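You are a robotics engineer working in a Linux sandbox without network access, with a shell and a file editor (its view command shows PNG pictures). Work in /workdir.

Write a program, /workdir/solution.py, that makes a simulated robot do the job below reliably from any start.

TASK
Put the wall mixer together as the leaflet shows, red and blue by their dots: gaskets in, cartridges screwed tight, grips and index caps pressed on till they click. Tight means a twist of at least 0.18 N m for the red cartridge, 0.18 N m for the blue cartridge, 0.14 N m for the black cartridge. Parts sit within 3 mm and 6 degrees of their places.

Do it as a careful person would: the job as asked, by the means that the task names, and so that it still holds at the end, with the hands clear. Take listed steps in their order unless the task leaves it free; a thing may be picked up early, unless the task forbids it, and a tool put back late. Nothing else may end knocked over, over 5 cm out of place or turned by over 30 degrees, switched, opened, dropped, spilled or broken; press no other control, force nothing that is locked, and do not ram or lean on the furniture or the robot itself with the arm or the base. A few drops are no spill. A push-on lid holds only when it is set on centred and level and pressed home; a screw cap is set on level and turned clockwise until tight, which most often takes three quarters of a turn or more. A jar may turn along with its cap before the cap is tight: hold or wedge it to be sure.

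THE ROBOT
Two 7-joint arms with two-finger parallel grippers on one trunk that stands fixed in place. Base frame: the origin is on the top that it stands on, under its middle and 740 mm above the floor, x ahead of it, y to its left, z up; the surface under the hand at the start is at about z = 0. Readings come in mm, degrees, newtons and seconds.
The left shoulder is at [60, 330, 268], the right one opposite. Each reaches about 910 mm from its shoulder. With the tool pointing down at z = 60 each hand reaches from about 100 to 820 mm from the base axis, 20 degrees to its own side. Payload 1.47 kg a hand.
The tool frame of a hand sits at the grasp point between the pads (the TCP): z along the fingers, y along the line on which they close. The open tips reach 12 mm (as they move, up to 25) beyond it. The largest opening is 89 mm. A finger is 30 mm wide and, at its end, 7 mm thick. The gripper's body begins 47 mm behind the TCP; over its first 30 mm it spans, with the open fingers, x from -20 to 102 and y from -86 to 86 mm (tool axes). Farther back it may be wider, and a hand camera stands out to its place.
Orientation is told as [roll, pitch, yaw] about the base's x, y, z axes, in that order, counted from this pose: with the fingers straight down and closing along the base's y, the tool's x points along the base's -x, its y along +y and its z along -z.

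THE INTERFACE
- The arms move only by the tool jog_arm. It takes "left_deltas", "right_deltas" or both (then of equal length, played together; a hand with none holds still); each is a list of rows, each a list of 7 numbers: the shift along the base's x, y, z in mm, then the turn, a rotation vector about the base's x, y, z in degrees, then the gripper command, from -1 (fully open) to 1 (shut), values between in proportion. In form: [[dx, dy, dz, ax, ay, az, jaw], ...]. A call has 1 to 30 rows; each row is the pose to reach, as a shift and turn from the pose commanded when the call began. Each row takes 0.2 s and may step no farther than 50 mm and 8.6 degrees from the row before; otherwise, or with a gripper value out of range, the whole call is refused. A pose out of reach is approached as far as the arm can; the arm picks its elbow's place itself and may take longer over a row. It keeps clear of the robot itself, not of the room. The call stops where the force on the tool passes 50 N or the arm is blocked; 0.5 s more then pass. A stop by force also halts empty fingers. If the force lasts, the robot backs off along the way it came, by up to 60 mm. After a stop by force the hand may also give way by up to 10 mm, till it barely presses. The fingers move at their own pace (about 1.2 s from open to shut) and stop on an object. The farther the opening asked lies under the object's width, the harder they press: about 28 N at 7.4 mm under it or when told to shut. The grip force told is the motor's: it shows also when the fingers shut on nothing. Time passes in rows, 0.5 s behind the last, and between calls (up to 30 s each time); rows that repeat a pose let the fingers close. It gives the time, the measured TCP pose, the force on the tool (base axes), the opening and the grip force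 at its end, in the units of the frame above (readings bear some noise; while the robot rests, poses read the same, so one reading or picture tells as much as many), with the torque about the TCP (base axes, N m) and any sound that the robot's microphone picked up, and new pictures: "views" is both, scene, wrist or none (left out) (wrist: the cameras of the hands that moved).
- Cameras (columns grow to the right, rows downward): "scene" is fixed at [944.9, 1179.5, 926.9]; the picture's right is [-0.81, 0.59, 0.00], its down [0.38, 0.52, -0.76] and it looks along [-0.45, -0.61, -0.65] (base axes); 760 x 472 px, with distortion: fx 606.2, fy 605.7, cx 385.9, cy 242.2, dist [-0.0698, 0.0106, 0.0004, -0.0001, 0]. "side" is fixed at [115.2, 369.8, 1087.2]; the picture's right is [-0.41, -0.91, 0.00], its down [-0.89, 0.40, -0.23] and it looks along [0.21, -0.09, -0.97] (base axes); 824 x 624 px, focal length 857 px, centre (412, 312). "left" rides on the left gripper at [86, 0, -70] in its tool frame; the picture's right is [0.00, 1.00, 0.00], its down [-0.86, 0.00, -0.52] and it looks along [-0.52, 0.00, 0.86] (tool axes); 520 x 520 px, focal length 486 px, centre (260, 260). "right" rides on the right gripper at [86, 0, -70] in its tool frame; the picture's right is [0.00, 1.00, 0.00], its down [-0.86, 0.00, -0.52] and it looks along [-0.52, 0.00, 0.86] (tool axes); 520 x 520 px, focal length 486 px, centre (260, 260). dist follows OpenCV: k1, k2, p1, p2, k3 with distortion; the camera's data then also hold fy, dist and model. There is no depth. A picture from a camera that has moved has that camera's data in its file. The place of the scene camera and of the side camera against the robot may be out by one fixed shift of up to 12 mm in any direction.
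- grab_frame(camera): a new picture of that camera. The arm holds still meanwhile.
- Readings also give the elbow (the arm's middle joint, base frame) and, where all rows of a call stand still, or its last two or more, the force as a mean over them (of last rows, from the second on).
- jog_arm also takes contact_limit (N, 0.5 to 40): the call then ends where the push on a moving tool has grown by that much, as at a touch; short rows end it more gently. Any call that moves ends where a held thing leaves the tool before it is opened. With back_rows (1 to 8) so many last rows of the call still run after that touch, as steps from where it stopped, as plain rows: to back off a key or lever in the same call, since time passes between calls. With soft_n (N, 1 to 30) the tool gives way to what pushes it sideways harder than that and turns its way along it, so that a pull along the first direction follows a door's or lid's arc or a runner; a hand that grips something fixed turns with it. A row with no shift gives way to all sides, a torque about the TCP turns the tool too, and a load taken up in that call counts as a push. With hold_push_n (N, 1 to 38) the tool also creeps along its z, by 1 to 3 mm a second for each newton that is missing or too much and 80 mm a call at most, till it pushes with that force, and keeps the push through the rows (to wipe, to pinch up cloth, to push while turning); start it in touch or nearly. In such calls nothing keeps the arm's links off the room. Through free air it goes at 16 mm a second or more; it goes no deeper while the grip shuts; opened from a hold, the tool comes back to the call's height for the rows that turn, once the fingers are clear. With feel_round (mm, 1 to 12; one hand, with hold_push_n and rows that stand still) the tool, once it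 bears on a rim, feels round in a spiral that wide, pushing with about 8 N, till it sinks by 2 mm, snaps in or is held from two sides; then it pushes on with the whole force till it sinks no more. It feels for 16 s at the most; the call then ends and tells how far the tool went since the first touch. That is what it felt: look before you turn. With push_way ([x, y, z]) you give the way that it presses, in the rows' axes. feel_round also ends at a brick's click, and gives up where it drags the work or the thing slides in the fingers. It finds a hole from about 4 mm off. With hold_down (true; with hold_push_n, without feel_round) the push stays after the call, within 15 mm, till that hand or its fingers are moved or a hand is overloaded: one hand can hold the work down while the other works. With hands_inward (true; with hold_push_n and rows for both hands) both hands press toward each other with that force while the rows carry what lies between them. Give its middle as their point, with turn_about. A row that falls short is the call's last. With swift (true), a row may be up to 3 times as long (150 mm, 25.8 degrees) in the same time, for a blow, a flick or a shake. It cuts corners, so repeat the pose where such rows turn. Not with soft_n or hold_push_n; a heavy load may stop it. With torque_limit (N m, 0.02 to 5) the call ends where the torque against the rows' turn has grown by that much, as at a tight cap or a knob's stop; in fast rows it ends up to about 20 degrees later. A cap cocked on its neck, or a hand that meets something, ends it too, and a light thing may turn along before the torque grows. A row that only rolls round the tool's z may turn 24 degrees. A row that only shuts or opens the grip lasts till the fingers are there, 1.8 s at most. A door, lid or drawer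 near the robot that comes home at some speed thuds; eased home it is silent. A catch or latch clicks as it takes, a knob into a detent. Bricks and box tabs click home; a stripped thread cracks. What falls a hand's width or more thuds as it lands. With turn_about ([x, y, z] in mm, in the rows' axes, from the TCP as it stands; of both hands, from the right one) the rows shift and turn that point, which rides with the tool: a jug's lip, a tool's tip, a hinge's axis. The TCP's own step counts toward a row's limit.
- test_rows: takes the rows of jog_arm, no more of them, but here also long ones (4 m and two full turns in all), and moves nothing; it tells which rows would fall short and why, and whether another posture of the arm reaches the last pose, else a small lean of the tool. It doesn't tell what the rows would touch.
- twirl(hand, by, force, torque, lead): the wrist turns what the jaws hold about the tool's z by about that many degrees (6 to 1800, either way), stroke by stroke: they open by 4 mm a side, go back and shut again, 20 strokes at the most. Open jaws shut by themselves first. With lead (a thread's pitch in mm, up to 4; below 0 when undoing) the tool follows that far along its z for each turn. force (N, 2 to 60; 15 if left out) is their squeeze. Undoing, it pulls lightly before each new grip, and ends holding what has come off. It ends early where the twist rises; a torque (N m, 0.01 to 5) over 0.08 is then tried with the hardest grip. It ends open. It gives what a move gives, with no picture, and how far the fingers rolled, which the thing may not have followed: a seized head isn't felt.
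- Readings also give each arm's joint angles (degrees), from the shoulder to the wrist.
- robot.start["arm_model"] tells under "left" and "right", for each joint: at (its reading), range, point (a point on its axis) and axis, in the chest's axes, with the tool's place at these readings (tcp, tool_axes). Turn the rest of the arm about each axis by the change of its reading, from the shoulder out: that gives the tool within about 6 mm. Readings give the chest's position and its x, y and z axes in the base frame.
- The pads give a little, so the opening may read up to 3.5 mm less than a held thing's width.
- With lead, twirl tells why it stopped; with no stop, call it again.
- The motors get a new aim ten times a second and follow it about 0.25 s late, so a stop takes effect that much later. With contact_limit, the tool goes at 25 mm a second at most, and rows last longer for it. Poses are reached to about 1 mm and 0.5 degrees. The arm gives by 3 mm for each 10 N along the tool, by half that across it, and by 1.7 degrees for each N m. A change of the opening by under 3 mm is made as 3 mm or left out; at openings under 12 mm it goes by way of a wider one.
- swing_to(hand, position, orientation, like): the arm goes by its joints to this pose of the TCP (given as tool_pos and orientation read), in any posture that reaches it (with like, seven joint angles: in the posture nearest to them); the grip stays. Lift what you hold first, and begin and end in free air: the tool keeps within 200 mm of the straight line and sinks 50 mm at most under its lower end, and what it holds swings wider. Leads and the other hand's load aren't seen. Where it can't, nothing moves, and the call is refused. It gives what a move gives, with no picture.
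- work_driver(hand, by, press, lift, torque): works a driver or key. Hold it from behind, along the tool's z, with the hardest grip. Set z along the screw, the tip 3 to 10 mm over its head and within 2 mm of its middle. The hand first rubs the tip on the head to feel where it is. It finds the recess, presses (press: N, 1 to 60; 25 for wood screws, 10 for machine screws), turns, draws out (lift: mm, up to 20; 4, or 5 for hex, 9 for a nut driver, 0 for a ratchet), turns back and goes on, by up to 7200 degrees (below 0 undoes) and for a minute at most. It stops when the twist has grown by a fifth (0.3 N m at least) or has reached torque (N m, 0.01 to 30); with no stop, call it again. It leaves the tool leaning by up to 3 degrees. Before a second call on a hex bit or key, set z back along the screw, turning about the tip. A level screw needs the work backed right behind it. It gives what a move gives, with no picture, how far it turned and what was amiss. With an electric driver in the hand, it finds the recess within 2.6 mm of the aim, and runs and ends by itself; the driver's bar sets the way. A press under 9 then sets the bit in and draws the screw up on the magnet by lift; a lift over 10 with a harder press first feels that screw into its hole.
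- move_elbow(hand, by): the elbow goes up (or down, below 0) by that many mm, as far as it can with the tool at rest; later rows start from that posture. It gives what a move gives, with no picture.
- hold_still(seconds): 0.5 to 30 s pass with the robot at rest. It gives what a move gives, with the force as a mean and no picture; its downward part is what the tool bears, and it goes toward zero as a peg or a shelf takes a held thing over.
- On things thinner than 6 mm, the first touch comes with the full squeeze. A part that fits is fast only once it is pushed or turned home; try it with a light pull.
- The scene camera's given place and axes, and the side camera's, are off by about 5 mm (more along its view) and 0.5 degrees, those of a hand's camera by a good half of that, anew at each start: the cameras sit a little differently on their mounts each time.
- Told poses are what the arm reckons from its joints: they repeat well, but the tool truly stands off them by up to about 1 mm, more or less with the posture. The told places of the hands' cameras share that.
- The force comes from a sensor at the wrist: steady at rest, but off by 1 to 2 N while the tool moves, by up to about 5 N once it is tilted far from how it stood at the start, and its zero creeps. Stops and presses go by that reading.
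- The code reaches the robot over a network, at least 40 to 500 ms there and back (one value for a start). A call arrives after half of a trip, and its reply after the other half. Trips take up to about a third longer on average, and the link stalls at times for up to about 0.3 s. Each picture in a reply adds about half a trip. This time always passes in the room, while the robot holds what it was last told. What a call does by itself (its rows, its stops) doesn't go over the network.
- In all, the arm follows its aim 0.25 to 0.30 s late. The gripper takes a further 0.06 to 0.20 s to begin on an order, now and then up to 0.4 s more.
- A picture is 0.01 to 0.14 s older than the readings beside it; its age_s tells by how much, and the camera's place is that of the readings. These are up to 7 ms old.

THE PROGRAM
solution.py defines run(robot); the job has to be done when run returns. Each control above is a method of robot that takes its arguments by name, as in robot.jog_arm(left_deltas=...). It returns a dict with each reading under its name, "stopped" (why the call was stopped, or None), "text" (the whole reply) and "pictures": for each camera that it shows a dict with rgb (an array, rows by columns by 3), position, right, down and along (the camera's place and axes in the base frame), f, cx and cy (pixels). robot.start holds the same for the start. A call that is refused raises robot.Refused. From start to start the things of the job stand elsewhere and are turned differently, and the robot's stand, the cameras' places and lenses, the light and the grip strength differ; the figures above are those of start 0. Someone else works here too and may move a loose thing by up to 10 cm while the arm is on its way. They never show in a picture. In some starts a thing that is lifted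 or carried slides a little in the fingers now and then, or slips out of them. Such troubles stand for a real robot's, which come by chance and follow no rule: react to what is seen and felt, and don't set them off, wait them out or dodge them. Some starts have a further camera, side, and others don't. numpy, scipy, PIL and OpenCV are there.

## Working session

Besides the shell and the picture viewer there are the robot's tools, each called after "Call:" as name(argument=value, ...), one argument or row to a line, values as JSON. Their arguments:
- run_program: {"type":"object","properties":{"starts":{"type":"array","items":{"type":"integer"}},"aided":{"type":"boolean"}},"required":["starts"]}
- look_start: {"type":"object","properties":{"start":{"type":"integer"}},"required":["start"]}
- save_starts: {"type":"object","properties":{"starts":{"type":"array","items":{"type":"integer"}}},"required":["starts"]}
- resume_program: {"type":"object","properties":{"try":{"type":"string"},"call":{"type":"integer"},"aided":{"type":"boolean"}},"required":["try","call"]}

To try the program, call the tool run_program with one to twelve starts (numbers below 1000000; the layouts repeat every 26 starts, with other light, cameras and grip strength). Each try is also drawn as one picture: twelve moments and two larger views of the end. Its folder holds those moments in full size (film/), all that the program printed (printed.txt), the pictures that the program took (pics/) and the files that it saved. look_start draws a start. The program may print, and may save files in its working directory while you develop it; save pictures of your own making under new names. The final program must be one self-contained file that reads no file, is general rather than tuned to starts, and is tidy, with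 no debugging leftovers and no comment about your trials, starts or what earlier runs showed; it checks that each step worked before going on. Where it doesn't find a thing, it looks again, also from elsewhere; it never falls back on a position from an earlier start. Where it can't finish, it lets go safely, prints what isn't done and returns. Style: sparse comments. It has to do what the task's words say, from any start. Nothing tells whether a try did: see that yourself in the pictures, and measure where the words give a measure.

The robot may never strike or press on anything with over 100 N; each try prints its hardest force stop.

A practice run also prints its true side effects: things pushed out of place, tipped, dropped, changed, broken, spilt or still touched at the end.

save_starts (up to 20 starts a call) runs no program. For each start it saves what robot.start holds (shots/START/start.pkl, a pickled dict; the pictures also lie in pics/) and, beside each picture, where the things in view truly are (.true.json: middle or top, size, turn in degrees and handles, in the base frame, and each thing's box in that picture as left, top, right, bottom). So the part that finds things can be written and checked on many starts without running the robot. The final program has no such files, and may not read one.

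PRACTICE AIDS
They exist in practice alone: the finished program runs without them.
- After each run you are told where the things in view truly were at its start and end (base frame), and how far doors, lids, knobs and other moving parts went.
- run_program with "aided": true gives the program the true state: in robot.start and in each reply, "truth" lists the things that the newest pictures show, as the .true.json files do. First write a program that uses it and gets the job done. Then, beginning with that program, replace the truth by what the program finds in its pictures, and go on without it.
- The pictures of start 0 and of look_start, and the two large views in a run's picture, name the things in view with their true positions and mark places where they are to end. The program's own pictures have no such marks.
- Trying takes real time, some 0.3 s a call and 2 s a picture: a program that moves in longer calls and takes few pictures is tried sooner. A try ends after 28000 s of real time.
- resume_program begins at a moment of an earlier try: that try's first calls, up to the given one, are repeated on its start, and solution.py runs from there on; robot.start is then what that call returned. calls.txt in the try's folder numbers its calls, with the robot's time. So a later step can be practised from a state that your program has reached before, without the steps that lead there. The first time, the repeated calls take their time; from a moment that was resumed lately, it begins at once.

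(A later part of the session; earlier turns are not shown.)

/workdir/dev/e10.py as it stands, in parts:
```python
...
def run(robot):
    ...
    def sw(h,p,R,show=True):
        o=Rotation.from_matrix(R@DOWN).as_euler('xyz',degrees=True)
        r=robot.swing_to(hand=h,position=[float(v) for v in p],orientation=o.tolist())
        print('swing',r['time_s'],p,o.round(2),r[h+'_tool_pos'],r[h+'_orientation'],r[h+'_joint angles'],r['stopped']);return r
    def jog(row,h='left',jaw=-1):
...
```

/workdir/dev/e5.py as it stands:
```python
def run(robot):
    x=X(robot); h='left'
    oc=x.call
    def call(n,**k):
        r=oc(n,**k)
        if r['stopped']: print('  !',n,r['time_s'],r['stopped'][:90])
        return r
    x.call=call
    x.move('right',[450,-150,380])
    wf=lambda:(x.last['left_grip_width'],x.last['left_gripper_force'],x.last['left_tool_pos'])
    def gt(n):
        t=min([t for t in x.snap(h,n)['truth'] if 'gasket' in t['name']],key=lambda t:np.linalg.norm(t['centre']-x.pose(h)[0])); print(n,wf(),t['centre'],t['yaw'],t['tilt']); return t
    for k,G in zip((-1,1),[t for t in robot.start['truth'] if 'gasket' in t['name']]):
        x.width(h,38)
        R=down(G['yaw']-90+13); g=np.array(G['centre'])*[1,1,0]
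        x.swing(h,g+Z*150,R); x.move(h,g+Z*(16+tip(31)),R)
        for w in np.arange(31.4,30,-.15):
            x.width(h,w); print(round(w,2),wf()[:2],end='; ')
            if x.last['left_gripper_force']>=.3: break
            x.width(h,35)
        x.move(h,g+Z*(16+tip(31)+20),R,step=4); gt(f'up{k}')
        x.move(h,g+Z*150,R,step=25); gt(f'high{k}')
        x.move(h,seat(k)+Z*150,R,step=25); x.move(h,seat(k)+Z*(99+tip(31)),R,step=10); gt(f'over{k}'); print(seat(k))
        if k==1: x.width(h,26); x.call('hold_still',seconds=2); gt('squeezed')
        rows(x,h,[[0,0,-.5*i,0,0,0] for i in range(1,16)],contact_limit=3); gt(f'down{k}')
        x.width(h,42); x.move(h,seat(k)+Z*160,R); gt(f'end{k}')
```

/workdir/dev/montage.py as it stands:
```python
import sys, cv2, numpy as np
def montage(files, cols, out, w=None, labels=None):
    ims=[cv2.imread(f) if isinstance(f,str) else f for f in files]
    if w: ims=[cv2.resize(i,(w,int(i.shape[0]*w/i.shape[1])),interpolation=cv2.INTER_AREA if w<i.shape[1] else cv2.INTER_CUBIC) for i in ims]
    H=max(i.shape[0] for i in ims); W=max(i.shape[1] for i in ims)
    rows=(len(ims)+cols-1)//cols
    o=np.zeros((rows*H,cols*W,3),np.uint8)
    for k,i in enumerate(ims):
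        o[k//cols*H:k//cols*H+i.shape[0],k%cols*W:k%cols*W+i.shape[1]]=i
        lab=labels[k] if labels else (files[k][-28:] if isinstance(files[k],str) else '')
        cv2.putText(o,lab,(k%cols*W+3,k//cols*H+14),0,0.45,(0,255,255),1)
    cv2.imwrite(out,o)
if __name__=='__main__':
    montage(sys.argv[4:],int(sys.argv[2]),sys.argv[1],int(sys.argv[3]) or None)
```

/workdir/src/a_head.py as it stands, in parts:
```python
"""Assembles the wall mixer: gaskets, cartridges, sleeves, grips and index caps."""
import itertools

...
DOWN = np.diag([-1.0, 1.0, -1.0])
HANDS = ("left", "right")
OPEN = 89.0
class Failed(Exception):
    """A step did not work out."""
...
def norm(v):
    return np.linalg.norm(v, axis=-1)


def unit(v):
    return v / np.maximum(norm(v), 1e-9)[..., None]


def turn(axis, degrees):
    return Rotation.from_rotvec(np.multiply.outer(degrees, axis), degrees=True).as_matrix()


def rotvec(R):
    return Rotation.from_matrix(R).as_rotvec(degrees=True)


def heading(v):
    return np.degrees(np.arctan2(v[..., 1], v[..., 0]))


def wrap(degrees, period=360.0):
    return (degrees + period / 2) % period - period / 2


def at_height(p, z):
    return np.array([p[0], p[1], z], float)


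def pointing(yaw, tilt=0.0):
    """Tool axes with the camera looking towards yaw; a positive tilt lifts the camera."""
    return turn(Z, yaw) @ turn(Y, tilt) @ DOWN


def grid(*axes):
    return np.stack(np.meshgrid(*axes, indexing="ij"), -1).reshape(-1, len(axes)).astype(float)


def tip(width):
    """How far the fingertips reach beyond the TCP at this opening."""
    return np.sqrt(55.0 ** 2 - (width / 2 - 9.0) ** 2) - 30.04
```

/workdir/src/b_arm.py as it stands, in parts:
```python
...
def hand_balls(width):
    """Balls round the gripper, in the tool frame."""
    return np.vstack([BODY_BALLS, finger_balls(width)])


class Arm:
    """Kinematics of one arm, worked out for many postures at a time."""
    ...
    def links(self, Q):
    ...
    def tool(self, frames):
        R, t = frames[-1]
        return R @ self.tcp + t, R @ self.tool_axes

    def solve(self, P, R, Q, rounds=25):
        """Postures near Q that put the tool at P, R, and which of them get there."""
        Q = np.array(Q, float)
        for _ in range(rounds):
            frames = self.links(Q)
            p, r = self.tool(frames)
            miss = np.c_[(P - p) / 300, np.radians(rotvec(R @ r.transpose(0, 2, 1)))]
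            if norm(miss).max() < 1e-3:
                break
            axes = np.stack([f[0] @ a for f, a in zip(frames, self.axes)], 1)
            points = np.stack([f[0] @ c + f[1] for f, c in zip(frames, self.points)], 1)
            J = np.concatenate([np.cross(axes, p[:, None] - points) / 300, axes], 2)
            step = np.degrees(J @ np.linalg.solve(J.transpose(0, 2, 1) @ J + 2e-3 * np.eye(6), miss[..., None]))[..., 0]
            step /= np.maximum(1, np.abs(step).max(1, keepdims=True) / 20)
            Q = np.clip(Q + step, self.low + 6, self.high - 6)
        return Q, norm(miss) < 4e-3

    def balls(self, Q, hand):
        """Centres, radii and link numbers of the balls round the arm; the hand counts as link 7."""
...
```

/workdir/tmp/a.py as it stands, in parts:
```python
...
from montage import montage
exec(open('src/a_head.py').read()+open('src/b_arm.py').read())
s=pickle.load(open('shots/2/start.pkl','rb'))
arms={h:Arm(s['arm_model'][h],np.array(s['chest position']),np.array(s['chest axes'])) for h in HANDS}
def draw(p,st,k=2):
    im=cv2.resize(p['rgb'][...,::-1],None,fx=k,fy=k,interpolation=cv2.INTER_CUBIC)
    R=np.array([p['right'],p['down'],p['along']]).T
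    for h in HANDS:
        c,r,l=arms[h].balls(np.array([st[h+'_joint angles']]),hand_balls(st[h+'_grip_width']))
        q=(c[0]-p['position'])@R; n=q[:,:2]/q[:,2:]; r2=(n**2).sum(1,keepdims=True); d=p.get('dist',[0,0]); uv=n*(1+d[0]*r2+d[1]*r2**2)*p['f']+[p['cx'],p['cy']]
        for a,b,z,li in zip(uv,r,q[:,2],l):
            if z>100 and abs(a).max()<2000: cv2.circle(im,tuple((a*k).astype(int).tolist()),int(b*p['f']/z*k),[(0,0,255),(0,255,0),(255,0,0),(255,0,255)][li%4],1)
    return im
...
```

```bash
cd /workdir && cat > src/c_space.py <<'E'

def box(centre, R, size, margin):
    return np.asarray(centre, float), R, np.asarray(size) / 2, 0.0, margin


def cylinder(foot, axis, radius, height, margin):
    return foot + axis * height / 2, frame_along(axis), Z * height / 2, radius, margin


def distance_to(solid, points):
    centre, R, half, radius, margin = solid
    q = np.abs((points - centre) @ R) - half
    side = np.hypot(np.maximum(q[..., 0], 0), np.maximum(q[..., 1], 0)) - radius
    inside = np.minimum(np.maximum(side, q[..., 2]), 0)
    return np.hypot(np.maximum(side, 0), np.maximum(q[..., 2], 0)) + inside - margin


class Space:
    """What the arms keep clear of: solids by name, a floor and a fence along the table's edges."""

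    def __init__(self):
        self.solids = {"pole": [box([-55, 0, 60], np.eye(3), [215, 96, 120], 8),
                                cylinder(np.array([-15.0, 0, 90]), unit(Z - X / 4), 40, 900, 15)]}
        self.floor = 0.0
        self.fence = np.zeros((0, 3)), np.zeros(0)

    def distance(self, points, skip=()):
        """Distance to the nearest solid."""
        flat = points.reshape(-1, 3)
        low, high = flat.min(0), flat.max(0)
        nearest = np.full(len(flat), 200.0)
        for name, solids in self.solids.items():
            for solid in solids if name not in skip else ():
                extent = norm(solid[2]) + solid[3] + 80
                if norm(np.clip(solid[0], low, high) - solid[0]) < extent:
                    near = np.flatnonzero(flat[:, 2] < solid[0][2] + extent)
                    nearest[near] = np.minimum(nearest[near], distance_to(solid, flat[near]))
        return nearest.reshape(points.shape[:-1])

    def gaps(self, centres, radii, skip=()):
        """Free room round each ball."""
        normals, offsets = self.fence
        fence = (offsets - centres @ normals.T).min(-1, initial=200.0)
        return np.minimum(np.minimum(self.distance(centres, skip), fence), centres[..., 2] - self.floor) - radii

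E
python3 - <<'E'
s=open('/workdir/src/a_head.py').read()
s=s.replace('''def grid(''','''def frame_along(axis):
    side = unit(np.cross(axis, X if abs(axis[0]) < 0.8 else Y))
    return np.stack([np.cross(side, axis), side, axis], 1)


def grid(''')
s=s.replace('''    return Rotation.from_rotvec(np.multiply.outer(degrees, axis), degrees=True).as_matrix()''','''    return Rotation.from_rotvec(np.multiply.outer(degrees, axis), degrees=True).as_matrix()''')
open('/workdir/src/a_head.py','w').write(s)
E
cat > src/d_motion.py <<'E'

# Motion

class Rig:
    """The robot with its newest readings and commanded poses; plans and makes moves."""

    def __init__(self, robot):
        self.robot, self.now, self.space = robot, dict(robot.start), Space()
        chest = np.array(self.now["chest position"]), np.array(self.now["chest axes"])
        self.arms = {hand: Arm(self.now["arm_model"][hand], *chest) for hand in HANDS}
        self.aim = {hand: self.pose(hand) for hand in HANDS}
        self.opening = {hand: self.width(hand) for hand in HANDS}
        self.load = {hand: np.zeros((0, 4)) for hand in HANDS}
        self.rest = {}

    def pose(self, hand):
        R = Rotation.from_euler("xyz", self.now[hand + "_orientation"], degrees=True).as_matrix()
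        return np.array(self.now[hand + "_tool_pos"], float), R @ DOWN

    def joints(self, hand):
        return np.array(self.now[hand + "_joint angles"], float)

    def width(self, hand):
        return self.now[hand + "_grip_width"]

    def squeeze(self, hand):
        return self.now[hand + "_gripper_force"]

    def shape(self, hand):
        return np.vstack([hand_balls(self.width(hand)), self.load[hand]])

    def call(self, control, **arguments):
        reply = getattr(self.robot, control)(**arguments)
        self.now.update(reply)
        return reply

    def clearance(self, hand, Q, shape, skip=(), parked=True):
        """Least free room round the arm in each posture; the other arm counts as parked if it can be."""
        centres, radii, link = self.arms[hand].balls(Q, shape)
        moving = link >= 3
        gaps = self.space.gaps(centres[:, moving], (radii + 12 * (link < 6))[moving], skip).min(1)
        for near, far, slack in ((link >= 6, link <= 3, 12), (link == 7, link == 4, 12), (link == 5, link <= 2, 8),
                                 ((link == 7) & (radii < 30) & (radii != 13), link == 5, 8)):
            gaps = np.minimum(gaps, ball_gap(centres[:, near], radii[near], centres[:, far], radii[far]) - slack)
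        other = opposite(hand)
        q = self.rest[other].q if parked and other in self.rest else self.joints(other)
        theirs, sizes, _ = self.arms[other].balls(q[None], self.shape(other))
        return np.minimum(gaps, ball_gap(centres[:, moving], radii[moving], theirs, sizes) - 20)

    def postures(self, hand, P, R, cost, shape, skip=(), ends=(), count=60):
        """Free postures for the best of the tool poses P, R, cheapest first.

        Each of ends holds further places, one for each pose, that a straight move has to reach.
        """
        arm, stages = self.arms[hand], [P, *ends]
        room = np.min([self.space.gaps(shape[:, :3] @ R.transpose(0, 2, 1) + p[:, None], shape[:, 3], skip).min(1)
                       for p in stages], 0)
        reach = np.max([norm(p - 247 * R[:, :, 2] - arm.shoulder) for p in stages], 0)
        cost = cost + 1.5 * np.maximum(8 - room, 0)
        order = [i for i in np.argsort(cost) if room[i] > 0 and reach[i] < 725]
        for first in range(0, len(order), count):
            index = np.repeat(order[first:first + count], len(SEEDS))
            Q, good = self.seeds(arm, P[index], R[index]), True
            price = cost[index]
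            for k, p in reversed(list(enumerate(stages))):
                before = Q
                Q, reached = arm.solve(p[index], R[index], Q, 40 if k == len(ends) else 12)
                good = good & reached & ((k == len(ends)) | (np.abs(Q - before).max(1) < 50))
                index, Q, price, good = index[good], Q[good], price[good], good[good]
                if not len(Q):
                    break
                gaps = self.clearance(hand, Q, shape, skip)
                good = (gaps > 0) & (Q[:, 3] > 32)
                price = price + (strain(arm, Q) + 0.5 * np.maximum(15 - gaps, 0)) / len(stages)
            price = price + 0.04 * np.abs(Q - self.joints(hand)).max(1)
            found = [Stance(hand, Q[j], P[index[j]], R[index[j]], index[j], price[j]) for j in np.argsort(price) if good[j]]
            yield from found

    @staticmethod
    def seeds(arm, P, R):
        Q = np.tile(SEEDS, (len(P) // len(SEEDS), 1))
        bearing = heading(P - 247 * R[:, :, 2] - arm.shoulder)
        Q[:, 0] += bearing
        Q[:, 6] = wrap(Q[:, 6] + bearing - heading(R[:, :, 1]) - 90)
        Q[:, 0::2] *= arm.sense
        return np.clip(Q, arm.low + 6, arm.high - 6)

    def passable(self, hand, a, b, skip):
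        arm = self.arms[hand]
        Q = np.linspace(a, b, int(np.abs(b - a).max() / 2.5) + 3)
        p, _ = arm.tool(arm.links(Q))
        gaps = self.clearance(hand, Q, self.shape(hand), skip, parked=False)
        need = np.minimum(0.12 * np.minimum(norm(p - p[0]), norm(p - p[-1])), 15)
        return bool((gaps >= need + min(gaps[0], gaps[-1], 0) - 1).all())

    def above(self, hand, q):
        """Postures that lead from q into the open."""
        arm = self.arms[hand]
        (p,), (R,) = arm.tool(arm.links(q[None]))
        out = at_height(p - arm.shoulder, 0)
        inward = unit(out) * (np.clip(norm(out), 300, 520) - norm(out))
        P = np.array([p + 90 * Z + inward / 3, at_height(p + inward, max(p[2], 370))])
        Q, good = arm.solve(P, R, np.tile(q, (2, 1)))
        return list(Q[good])

    def route(self, hand, goal, skip):
        """Postures to pass through on a free way to the goal."""
        start, arm = self.joints(hand), self.arms[hand]
        middle = (start + goal) / 2
        tucked = [np.r_[j1, j2, 0, j4, middle[4], j6, middle[6]] for j1 in (middle[0], start[0], goal[0])
                  for j2, j4, j6 in ((-20, 105, 90), (-10, 75, 60), (10, 80, 90))]
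        nodes = [start, goal] + self.above(hand, start) + self.above(hand, goal)
        nodes += list(np.clip(tucked, arm.low + 6, arm.high - 6))
        free = {}
        for hops in range(4):
            ways = [(0, *via, 1) for via in itertools.permutations(range(2, len(nodes)), hops)]
            for way in sorted(ways, key=lambda w: norm(np.diff([nodes[i] for i in w], axis=0)).sum()):
                for a, b in zip(way, way[1:]):
                    if (a, b) not in free:
                        free[a, b] = free[b, a] = self.passable(hand, nodes[a], nodes[b], skip) and (
                            b == 1 or self.clearance(hand, nodes[b][None], self.shape(hand), skip, False)[0] > 5)
                    if not free[a, b]:
                        break
                else:
                    return [nodes[i] for i in way[1:]]
        raise Failed("no free way for the arm")

    def go(self, stance, skip=()):
        """Takes a hand to a stance through free air, after the other arm has made room."""
        hand, other = stance.hand, opposite(stance.hand)
        if other in self.rest and stance is not self.rest.get(hand) and norm(self.pose(other)[0] - self.rest[other].p) > 20:
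            self.go(self.rest[other])
        *vias, goal = self.route(hand, stance.q, skip)
        for q in vias:
            self.swing(hand, q)
        self.swing(hand, goal, (stance.p, stance.R))

    def swing(self, hand, q, pose=None, splits=2):
        arm, start = self.arms[hand], self.joints(hand)
        p, R = pose or [v[0] for v in arm.tool(arm.links(q[None]))]
        orientation = Rotation.from_matrix(R @ DOWN).as_euler("xyz", degrees=True)
        try:
            reply = self.call("swing_to", hand=hand, position=p.tolist(), orientation=orientation.tolist(), like=q.tolist())
        except self.robot.Refused as refusal:
            if not splits:
                raise Failed(f"the arm cannot get there ({refusal})")
            self.swing(hand, (start + q) / 2, None, splits - 1)
            return self.swing(hand, q, pose, splits - 1)
        self.arrive(hand, reply, p, R)
        if reply["stopped"]:
            raise Failed(reply["stopped"])

    def arrive(self, hand, reply, p, R):
        here = self.pose(hand)
        self.aim[hand] = here if reply["stopped"] or norm(here[0] - p) > 5 else (p, R)

    def jog(self, hand, p=None, R=None, step=40.0, rows=1, **options):
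        """Moves the tool along a straight line."""
        p0, R0 = self.aim[hand]
        p, R = p0 if p is None else p, R0 if R is None else R
        change = np.r_[p - p0, rotvec(R @ R0.T)]
        rows = int(min(30, max(rows, np.ceil(norm(change[:3]) / step), np.ceil(norm(change[3:]) / 7))))
        jaw = float(np.clip(1 - 2 * self.opening[hand] / OPEN, -1, 1))
        deltas = [(change * (i + 1) / rows).tolist() + [jaw] for i in range(rows)]
        reply = self.call("jog_arm", **{hand + "_deltas": deltas}, **options)
        self.arrive(hand, reply, p, R)
        if "on the row's line" in (reply["stopped"] or ""):
            way = unit(p - p0)
            self.aim[hand] = p0 + way * ((self.pose(hand)[0] - p0) @ way), R
        return reply

    def jaws(self, hand, opening):
        self.opening[hand] = opening
        return self.jog(hand)

E
python3 - <<'E'
s=open('/workdir/src/d_motion.py').read()
s=s.replace('''# Motion

class Rig''','''# Motion

Stance = collections.namedtuple("Stance", "hand q p R index cost")
# Starting postures for the search: elbow up, with the wrist plain, sideways or folded over.
SEEDS = np.array([[0, 15, 0, 120, 0, 45, 0], [20, 10, 0, 150, -90, 25, 110], [-20, 10, 0, 150, 90, 25, -110],
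                  [0, 0, 0, 145, -160, -35, 160], [0, 0, 0, 145, 160, -35, -160]], float)


def opposite(hand):
    return HANDS[hand == HANDS[0]]


def ball_gap(a, a_radii, b, b_radii):
    squares = (a * a).sum(-1)[:, :, None] + (b * b).sum(-1)[:, None] - 2 * a @ b.transpose(0, 2, 1)
    return (np.sqrt(np.maximum(squares, 0)) - a_radii[:, None] - b_radii).min((1, 2))


def strain(arm, Q):
    """How awkward each posture is."""
    limits = np.maximum(25 - np.minimum(Q - arm.low, arm.high - Q), 0).sum(1)
    return (0.4 * limits + 0.1 * np.abs(Q[:, 2]) + 0.05 * np.abs(Q[:, 4]) + 0.5 * np.maximum(12 - np.abs(Q[:, 5]), 0)
            + 0.5 * np.maximum(50 - Q[:, 3], 0))


class Rig''')
open('/workdir/src/d_motion.py','w').write(s)
s=open('/workdir/src/a_head.py').read()
s=s.replace("import itertools","import collections\nimport itertools")
open('/workdir/src/a_head.py','w').write(s)
E
cat > dev/lib.py <<'E'
import glob,pickle,sys,time,json,os
from montage import montage
for _f in sorted(glob.glob('/workdir/src/*.py')): exec(compile(open(_f).read(),_f,'exec'))
np.set_printoptions(precision=2,suppress=True,linewidth=170)
class Fake:
    class Refused(Exception): pass
    def __init__(s,n): s.start=pickle.load(open(f'/workdir/shots/{n}/start.pkl','rb'))
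E
cat > tmp/b.py <<'E'
from lib import *
rig=Rig(Fake(9))
arm=rig.arms['right']
print([ (v.round(1)) for v in arm.tool(arm.links(SEEDS))[0]], heading(arm.tool(arm.links(SEEDS))[1][:,:,1]),arm.tool(arm.links(SEEDS))[1][:,:,2])
for r in (96,115,135,160,185,210,700,720,780):
  for tilt in (0,10,20,30,45):
    G=grid(np.arange(0,360,15),[tilt,-tilt]);R=pointing(G[:,0],G[:,1]);p=np.array([60+r,-330,20])-R[:,:,2]*18
    t=time.time();S=list(rig.postures('right',p+60*Z,R,0*G[:,0],hand_balls(45),ends=[p]))
    print(r,tilt,len(S),round(time.time()-t,2),[(G[s.index],s.q.round(),round(s.cost)) for s in S[:1]])
    if len(S)>10:break
E
./py tmp/b.py
```

```text
[array([ 559.6, -329.9,  103.4]), array([ 429.3, -233.4,   11.9]), array([ 429.4, -426.7,   11.9]), array([ 306.6, -260.4,   85.3]), array([ 306.6, -399.8,   85.3])] [-90.01 -98.24 -81.78 -86.22 -93.8 ] [[-0.    0.   -1.  ]
 [ 0.44 -0.29 -0.85]
 [ 0.44  0.29 -0.85]
 [ 0.03  0.2  -0.98]
 [ 0.03 -0.2  -0.98]]
96 0 0 0.08 []
96 10 0 0.07 []
96 20 1 0.07 [(array([60., 20.]), array([ 30., -11.,   3., 161., 168., -48., -18.]), 31)]
96 30 5 0.07 [(array([180., -30.]), array([-18., -39.,  21., 172.,  11.,  76., -11.]), 15)]
96 45 43 0.09 [(array([180., -45.]), array([ -0., -15.,  -0., 161.,  -0.,  78.,  -0.]), 10)]
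115 0 0 0.07 []
115 10 0 0.09 []
115 20 4 0.09 [(array([60., 20.]), array([ 26.,  -7.,   3., 158., 167., -47., -20.]), 23)]
115 30 32 0.12 [(array([180., -30.]), array([ -0., -32.,  -0., 169.,  -0.,  73.,  -0.]), 11)]
135 0 2 0.07 [(array([195.,   0.]), array([  41.,  -28.,  -28.,  165.,  161.,  -43., -165.]), 37)]
135 10 10 0.08 [(array([285.,  10.]), array([ -19.,  -17.,   -2.,  161., -169.,  -42.,   45.]), 27)]
135 20 16 0.07 [(array([285.,  20.]), array([ -29.,   -7.,   -5.,  158., -163.,  -46.,   27.]), 21)]
160 0 4 0.06 [(array([195.,   0.]), array([  52.,  -26.,  -39.,  161.,  156.,  -42., -161.]), 34)]
160 10 34 0.07 [(array([270.,  10.]), array([ -18.,  -15.,   -3.,  159., -167.,  -40.,   59.]), 23)]
185 0 0 0.06 []
185 10 39 0.07 [(array([255.,  10.]), array([ -15.,  -13.,   -4.,  156., -165.,  -38.,   74.]), 21)]
210 0 0 0.06 []
210 10 73 0.08 [(array([180., -10.]), array([ -0., -33.,  -0., 168.,  -0.,  55.,  -0.]), 10)]
700 0 110 0.08 [(array([165.,   0.]), array([-0., 57., -0., 52.,  0., 71., 15.]), 4)]
720 0 0 0.08 []
720 10 50 0.05 [(array([180.,  10.]), array([-0., 50.,  0., 67.,  0., 53., -0.]), 4)]
780 0 0 0.0 []
780 10 0 0.0 []
780 20 35 0.04 [(array([180.,  20.]), array([-0., 58.,  0., 58.,  0., 44., -0.]), 5)]
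```

```bash
cd /workdir && python3 - <<'E'
s=open('src/b_arm.py').read()
s=s.replace('''            step = np.degrees(J @ np.linalg.solve(J.transpose(0, 2, 1) @ J + 2e-3 * np.eye(6), miss[..., None]))[..., 0]
''','''            eased = J * np.clip(np.minimum(Q - self.low, self.high - Q) / 25 - 0.22, 0.02, 1)[..., None]
            step = eased @ np.linalg.solve(J.transpose(0, 2, 1) @ eased + 1e-3 * np.eye(6), miss[..., None])
            step = np.degrees(step[..., 0])
''')
open('src/b_arm.py','w').write(s)
s=open('src/d_motion.py').read()
s=s.replace("[0, 0, 0, 145, -160, -35, 160], [0, 0, 0, 145, 160, -35, -160]","[-70, -20, 55, 150, -155, -40, 165], [70, -20, -55, 150, 155, -40, -165]")
s=s.replace("[20, 10, 0, 150, -90, 25, 110], [-20, 10, 0, 150, 90, 25, -110]","[90, -40, -70, 160, -80, 35, 20], [-90, -40, 70, 160, 80, 35, -20]")
open('src/d_motion.py','w').write(s)
E
./py tmp/b.py
```

```text
[array([ 559.6, -329.9,  103.4]), array([ 381.4, -151.1,  107.5]), array([ 381.5, -508.8,  107.7]), array([ 288.9, -348.3,  106.5]), array([ 289. , -311.8,  106.5])] [ -90.01  -26.49 -153.53 -110.11  -69.91] [[-0.    0.   -1.  ]
 [ 0.37  0.16 -0.92]
 [ 0.37 -0.16 -0.92]
 [ 0.07 -0.03 -1.  ]
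 [ 0.07  0.03 -1.  ]]
96 0 0 0.1 []
96 10 3 0.09 [(array([135., -10.]), array([  40.,  -32.,  -40.,  166.,  163.,  -47., -117.]), 37)]
96 20 7 0.08 [(array([60., 20.]), array([ 88., -18., -48., 163., 156., -52.,   2.]), 34)]
96 30 26 0.09 [(array([180., -30.]), array([ 46., -54., -54., 170., -31.,  86.,  32.]), 21)]
115 0 8 0.07 [(array([135.,   0.]), array([ 49., -37., -30., 169., 155., -46., -93.]), 29)]
115 10 13 0.07 [(array([60., 10.]), array([ 70., -27., -39., 165., 152., -50.,  -3.]), 28)]
135 0 34 0.07 [(array([45.,  0.]), array([ 51., -32., -34., 166., 155., -44.,  -6.]), 24)]
160 0 46 0.07 [(array([255.,   0.]), array([ 53., -26., -39., 161., 156., -42., 140.]), 24)]
185 0 94 0.08 [(array([240.,   0.]), array([ 56., -20., -45., 156., 159., -41., 149.]), 25)]
210 0 46 0.09 [(array([90.,  0.]), array([ 43., -64., -53., 173., -50.,  69., 127.]), 22)]
700 0 140 0.09 [(array([30.,  0.]), array([ -0.,  57.,  -0.,  52.,   0.,  71., 150.]), 4)]
720 0 0 0.09 []
720 10 66 0.06 [(array([180.,  10.]), array([-0., 50.,  0., 67.,  0., 53., -0.]), 4)]
780 0 0 0.0 []
780 10 0 0.0 []
780 20 32 0.04 [(array([180.,  20.]), array([-0., 58.,  0., 58.,  0., 44., -0.]), 5)]
```

```bash
cd /workdir && cat > src/e_picture.py <<'E'

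# Pictures

class Picture:
    """A picture with its camera's geometry; colours are told as log ratios to the table's colour."""

    def __init__(self, data, mount=np.zeros(6)):
        self.told = (np.array(data["position"], float),
                     Rotation.from_matrix(np.array([data["right"], data["down"], data["along"]]).T).as_matrix())
        self.focal = np.array([data["f"], data.get("fy", data["f"])])
        self.middle = np.array([data["cx"], data["cy"]]) - 0.5
        self.k1, self.k2 = data.get("dist", (0, 0))[:2]
        self.remount(mount)
        self.rgb = np.asarray(data["rgb"], np.float32)
        self.shown = np.ones(self.rgb.shape[:2], np.uint8)
        r, g, b = np.log(cv2.GaussianBlur(self.rgb, (0, 0), 0.8) + 4).transpose(2, 0, 1)
        tone = np.dstack([r - g, g - b, (r + g + b) / 3])
        sample, brown = tone[::4, ::4].reshape(-1, 3), np.array([0.28, 0.34, 4.3])
        for span in (0.15, 0.1, 0.08, 0.06, 0.06):
            near = (np.abs(sample - brown) < [span, 1.3 * span, 0.6]).all(1)
            if near.sum() > 200:
                brown = np.median(sample[near], 0)
        self.brown, self.tone = brown, tone - brown.astype(np.float32)

    def remount(self, mount):
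        p, R = self.told
        self.p, self.R = p + R @ mount[:3], R @ Rotation.from_rotvec(mount[3:], degrees=True).as_matrix()
        return self

    def stretch(self, n):
        r2 = np.minimum((n * n).sum(-1, keepdims=True), 2)
        return 1 + self.k1 * r2 + self.k2 * r2 * r2

    def project(self, points):
        q = (points - self.p) @ self.R
        n = q[..., :2] / np.maximum(q[..., 2:], 1)
        return n * self.stretch(n) * self.focal + self.middle

    def rays(self, pixels):
        n = bent = (pixels - self.middle) / self.focal
        for _ in range(4):
            n = bent / self.stretch(n)
        return unit(np.concatenate([n, np.ones(n.shape[:-1] + (1,))], -1) @ self.R.T)

    def on_level(self, pixels, z):
        rays = self.rays(pixels)
        return self.p + rays * (z - self.p[2]) / np.minimum(rays[..., 2:], -1e-3)

    def scale(self, point):
        """Pixels to the millimetre at this point."""
        return self.focal[0] / np.maximum((point - self.p) @ self.R[:, 2], 1)

    def read(self, image, points, outside=0.0):
        """The image's values where these points show."""
        u, v = np.moveaxis(np.rint(self.project(points)).astype(int), -1, 0)
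        rows, columns = self.shown.shape
        i, j = np.clip(v, 0, rows - 1), np.clip(u, 0, columns - 1)
        return np.where((i == v) & (j == u) & (self.shown[i, j] > 0), image[i, j], outside)

    def hide(self, corners):
        cv2.fillConvexPoly(self.shown, cv2.convexHull(np.int32(self.project(corners))), 0)

    def table(self):
        u, v, light = cv2.GaussianBlur(self.tone, (0, 0), 1.2).transpose(2, 0, 1)
        return (np.abs(u) < 0.09) & (np.abs(v - 1.3 * u) < 0.09) & (np.abs(light + 0.15) < 0.6) & (self.shown > 0)

    def table_points(self):
        """Points on the rim of the table's surface as far as it shows."""
        mask = cv2.morphologyEx(np.uint8(cv2.blur(np.float32(self.table()), (7, 7)) > 0.7), cv2.MORPH_OPEN, np.ones((9, 9)))
        rims = [c[:, 0] for c in cv2.findContours(mask, cv2.RETR_EXTERNAL, cv2.CHAIN_APPROX_SIMPLE)[0]
                if cv2.contourArea(c) > 1500]
        patches = [self.on_level(rim, 0) for rim in rims]
        return np.vstack([np.zeros((0, 3))] + [p for p in patches if norm(p - [300, 0, 0]).min() < 700])

    def blobs(self, mask, least=6):
        count, _, stats, middles = cv2.connectedComponentsWithStats(np.uint8(mask) & self.shown)
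        return [(middles[i], stats[i, 4]) for i in range(1, count) if stats[i, 4] >= least]


def picture_of(rig, camera, data, mount=np.zeros(6)):
    """Makes a Picture and blanks out the robot in it."""
    picture = Picture(data, mount)
    sphere = unit(grid([-1, 0, 1], [-1, 0, 1], [-1, 0, 1]))
    for hand in HANDS:
        width, (p, R) = rig.width(hand), rig.pose(hand)
        (centres,), radii, link = rig.arms[hand].balls(rig.joints(hand)[None], hand_balls(width))
        for centre, radius, own in zip(centres, radii + 9, (link >= 6) & (hand == camera)):
            if not own and (centre - picture.p) @ picture.R[:, 2] > radius + 10:
                picture.hide(centre + radius * sphere)
        for side in (-1, 1) if hand == camera else ():
            picture.hide(grid([-17, 17], side * (width / 2 + np.array([-1.5, 9])), tip(width) + np.array([-50, 2])) @ R.T + p)
            picture.hide(grid([-10, 10], side * (width / 2 + np.array([0, 16])), tip(width) + np.array([-50, -9])) @ R.T + p)
    return picture

E
cat > tmp/b.py <<'E'
from lib import *
ims=[]
for s in range(16):
    rig=Rig(Fake(s));pics={c:picture_of(rig,c,d) for c,d in rig.now['pictures'].items()}
    p=pics['scene'];im=np.uint8(p.rgb[...,::-1]).copy();m=p.table();im[m,1]=np.minimum(im[m,1]+50,255);im[p.shown==0,0]=200
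    P=np.vstack([pics[c].table_points() for c in('scene','left','right')]);H=cv2.convexHull(np.float32(P[:,:2]))[:,0]
    H=np.vstack([np.linspace(a,b,20) for a,b in zip(H,np.roll(H,1,0))])
    for uv in p.project(np.c_[H,0*H[:,0]]): cv2.circle(im,tuple(np.int32(uv).tolist()),2,(0,0,255),-1)
    ims.append(im);print(s,[q.brown.round(2) for q in pics.values()],cv2.minAreaRect(np.float32(H)))
montage(ims,4,'tmp/m.png',490,labels=[str(i) for i in range(16)])
E
./py tmp/b.py
```

```text
0 [array([0.32, 0.41, 4.28], dtype=float32), array([0.24, 0.26, 4.16], dtype=float32), array([0.32, 0.42, 4.25], dtype=float32), array([0.34, 0.4 , 4.13], dtype=float32)] ((439.7955017089844, 205.64898681640625), (1503.33056640625, 869.0315551757812), 44.76433181762695)
1 [array([0.28, 0.35, 4.39], dtype=float32), array([0.25, 0.31, 4.49], dtype=float32), array([0.28, 0.32, 4.56], dtype=float32), array([0.17, 0.45, 4.75], dtype=float32)] ((355.4215087890625, -335.494140625), (854.6627197265625, 1180.8284912109375), 0.22889749705791473)
2 [array([0.34, 0.42, 4.36], dtype=float32), array([0.24, 0.26, 4.55], dtype=float32), array([0.27, 0.28, 4.49], dtype=float32), array([0.31, 0.37, 4.33], dtype=float32)] ((344.2917175292969, -357.7003173828125), (873.9573974609375, 1436.02197265625), 44.77431869506836)
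3 [array([0.27, 0.41, 4.25], dtype=float32), array([0.28, 0.38, 4.24], dtype=float32), array([0.29, 0.38, 4.25], dtype=float32), array([0.28, 0.36, 4.1 ], dtype=float32)] ((354.3536682128906, -348.89569091796875), (1494.2176513671875, 858.8869018554688), 89.8687744140625)
4 [array([0.32, 0.39, 4.35], dtype=float32), array([0.34, 0.37, 4.35], dtype=float32), array([0.35, 0.43, 4.46], dtype=float32), array([0.31, 0.34, 4.65], dtype=float32)] ((364.8590087890625, 229.4927978515625), (1438.8603515625, 848.0499267578125), 44.43852615356445)
5 [array([0.3 , 0.31, 4.42], dtype=float32), array([0.12, 0.17, 4.93], dtype=float32), array([0.36, 0.4 , 4.3 ], dtype=float32), array([0.36, 0.33, 4.4 ], dtype=float32)] ((637.5984497070312, 186.6480712890625), (1265.3311767578125, 1102.630615234375), 40.345458984375)
6 [array([0.27, 0.32, 4.41], dtype=float32), array([0.29, 0.38, 4.48], dtype=float32), array([0.34, 0.43, 4.4 ], dtype=float32), array([0.28, 0.39, 4.3 ], dtype=float32)] ((374.6474304199219, -346.45660400390625), (1497.3939208984375, 848.5888671875), 89.8656997680664)
7 [array([0.33, 0.39, 4.26], dtype=float32), array([0.32, 0.37, 4.31], dtype=float32), array([0.27, 0.36, 4.21], dtype=float32), array([0.26, 0.32, 4.41], dtype=float32)] ((399.7362365722656, 251.706787109375), (1455.85595703125, 863.5083618164062), 44.73828887939453)
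8 [array([0.29, 0.35, 4.43], dtype=float32), array([0.29, 0.33, 4.14], dtype=float32), array([0.3 , 0.34, 4.24], dtype=float32), array([0.3 , 0.37, 4.2 ], dtype=float32)] ((446.40460205078125, 215.61383056640625), (1445.9296875, 859.06298828125), 45.17942428588867)
9 [array([0.26, 0.28, 4.39], dtype=float32), array([0.29, 0.36, 4.3 ], dtype=float32), array([0.33, 0.41, 4.29], dtype=float32), array([0.2 , 0.43, 4.83], dtype=float32)] ((368.8904724121094, -364.7630615234375), (849.870849609375, 1471.7149658203125), 0.37935057282447815)
10 [array([0.31, 0.36, 4.29], dtype=float32), array([0.19, 0.24, 4.06], dtype=float32), array([0.28, 0.35, 4.22], dtype=float32), array([0.28, 0.37, 3.99], dtype=float32)] ((378.158935546875, 198.81036376953125), (1494.6142578125, 874.1233520507812), 45.38798522949219)
11 [array([0.27, 0.35, 4.31], dtype=float32), array([0.18, 0.25, 4.1 ], dtype=float32), array([0.3 , 0.36, 4.23], dtype=float32), array([0.3 , 0.34, 4.2 ], dtype=float32)] ((441.21966552734375, 228.171875), (1432.1326904296875, 843.4699096679688), 44.15756607055664)
12 [array([0.27, 0.39, 4.22], dtype=float32), array([0.29, 0.31, 4.31], dtype=float32), array([0.31, 0.39, 4.33], dtype=float32), array([0.26, 0.32, 4.27], dtype=float32)] ((422.00201416015625, 220.01068115234375), (1431.9844970703125, 843.2198486328125), 44.1011962890625)
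13 [array([0.25, 0.27, 4.41], dtype=float32), array([0.31, 0.39, 4.35], dtype=float32), array([0.29, 0.34, 4.46], dtype=float32), array([0.29, 0.35, 4.47], dtype=float32)] ((366.2574462890625, -295.438720703125), (1363.9835205078125, 850.1875), 89.91531372070312)
14 [array([0.27, 0.37, 4.37], dtype=float32), array([0.31, 0.39, 4.37], dtype=float32), array([0.33, 0.41, 4.37], dtype=float32), array([0.28, 0.39, 4.43], dtype=float32)] ((473.607421875, 259.53167724609375), (1472.9752197265625, 850.321533203125), 44.233402252197266)
15 [array([0.34, 0.44, 4.44], dtype=float32), array([0.24, 0.29, 4.35], dtype=float32), array([0.29, 0.38, 4.32], dtype=float32), array([0.27, 0.33, 4.43], dtype=float32)] ((445.1833190917969, 219.36334228515625), (1483.1875, 862.50146484375), 45.33823013305664)
```

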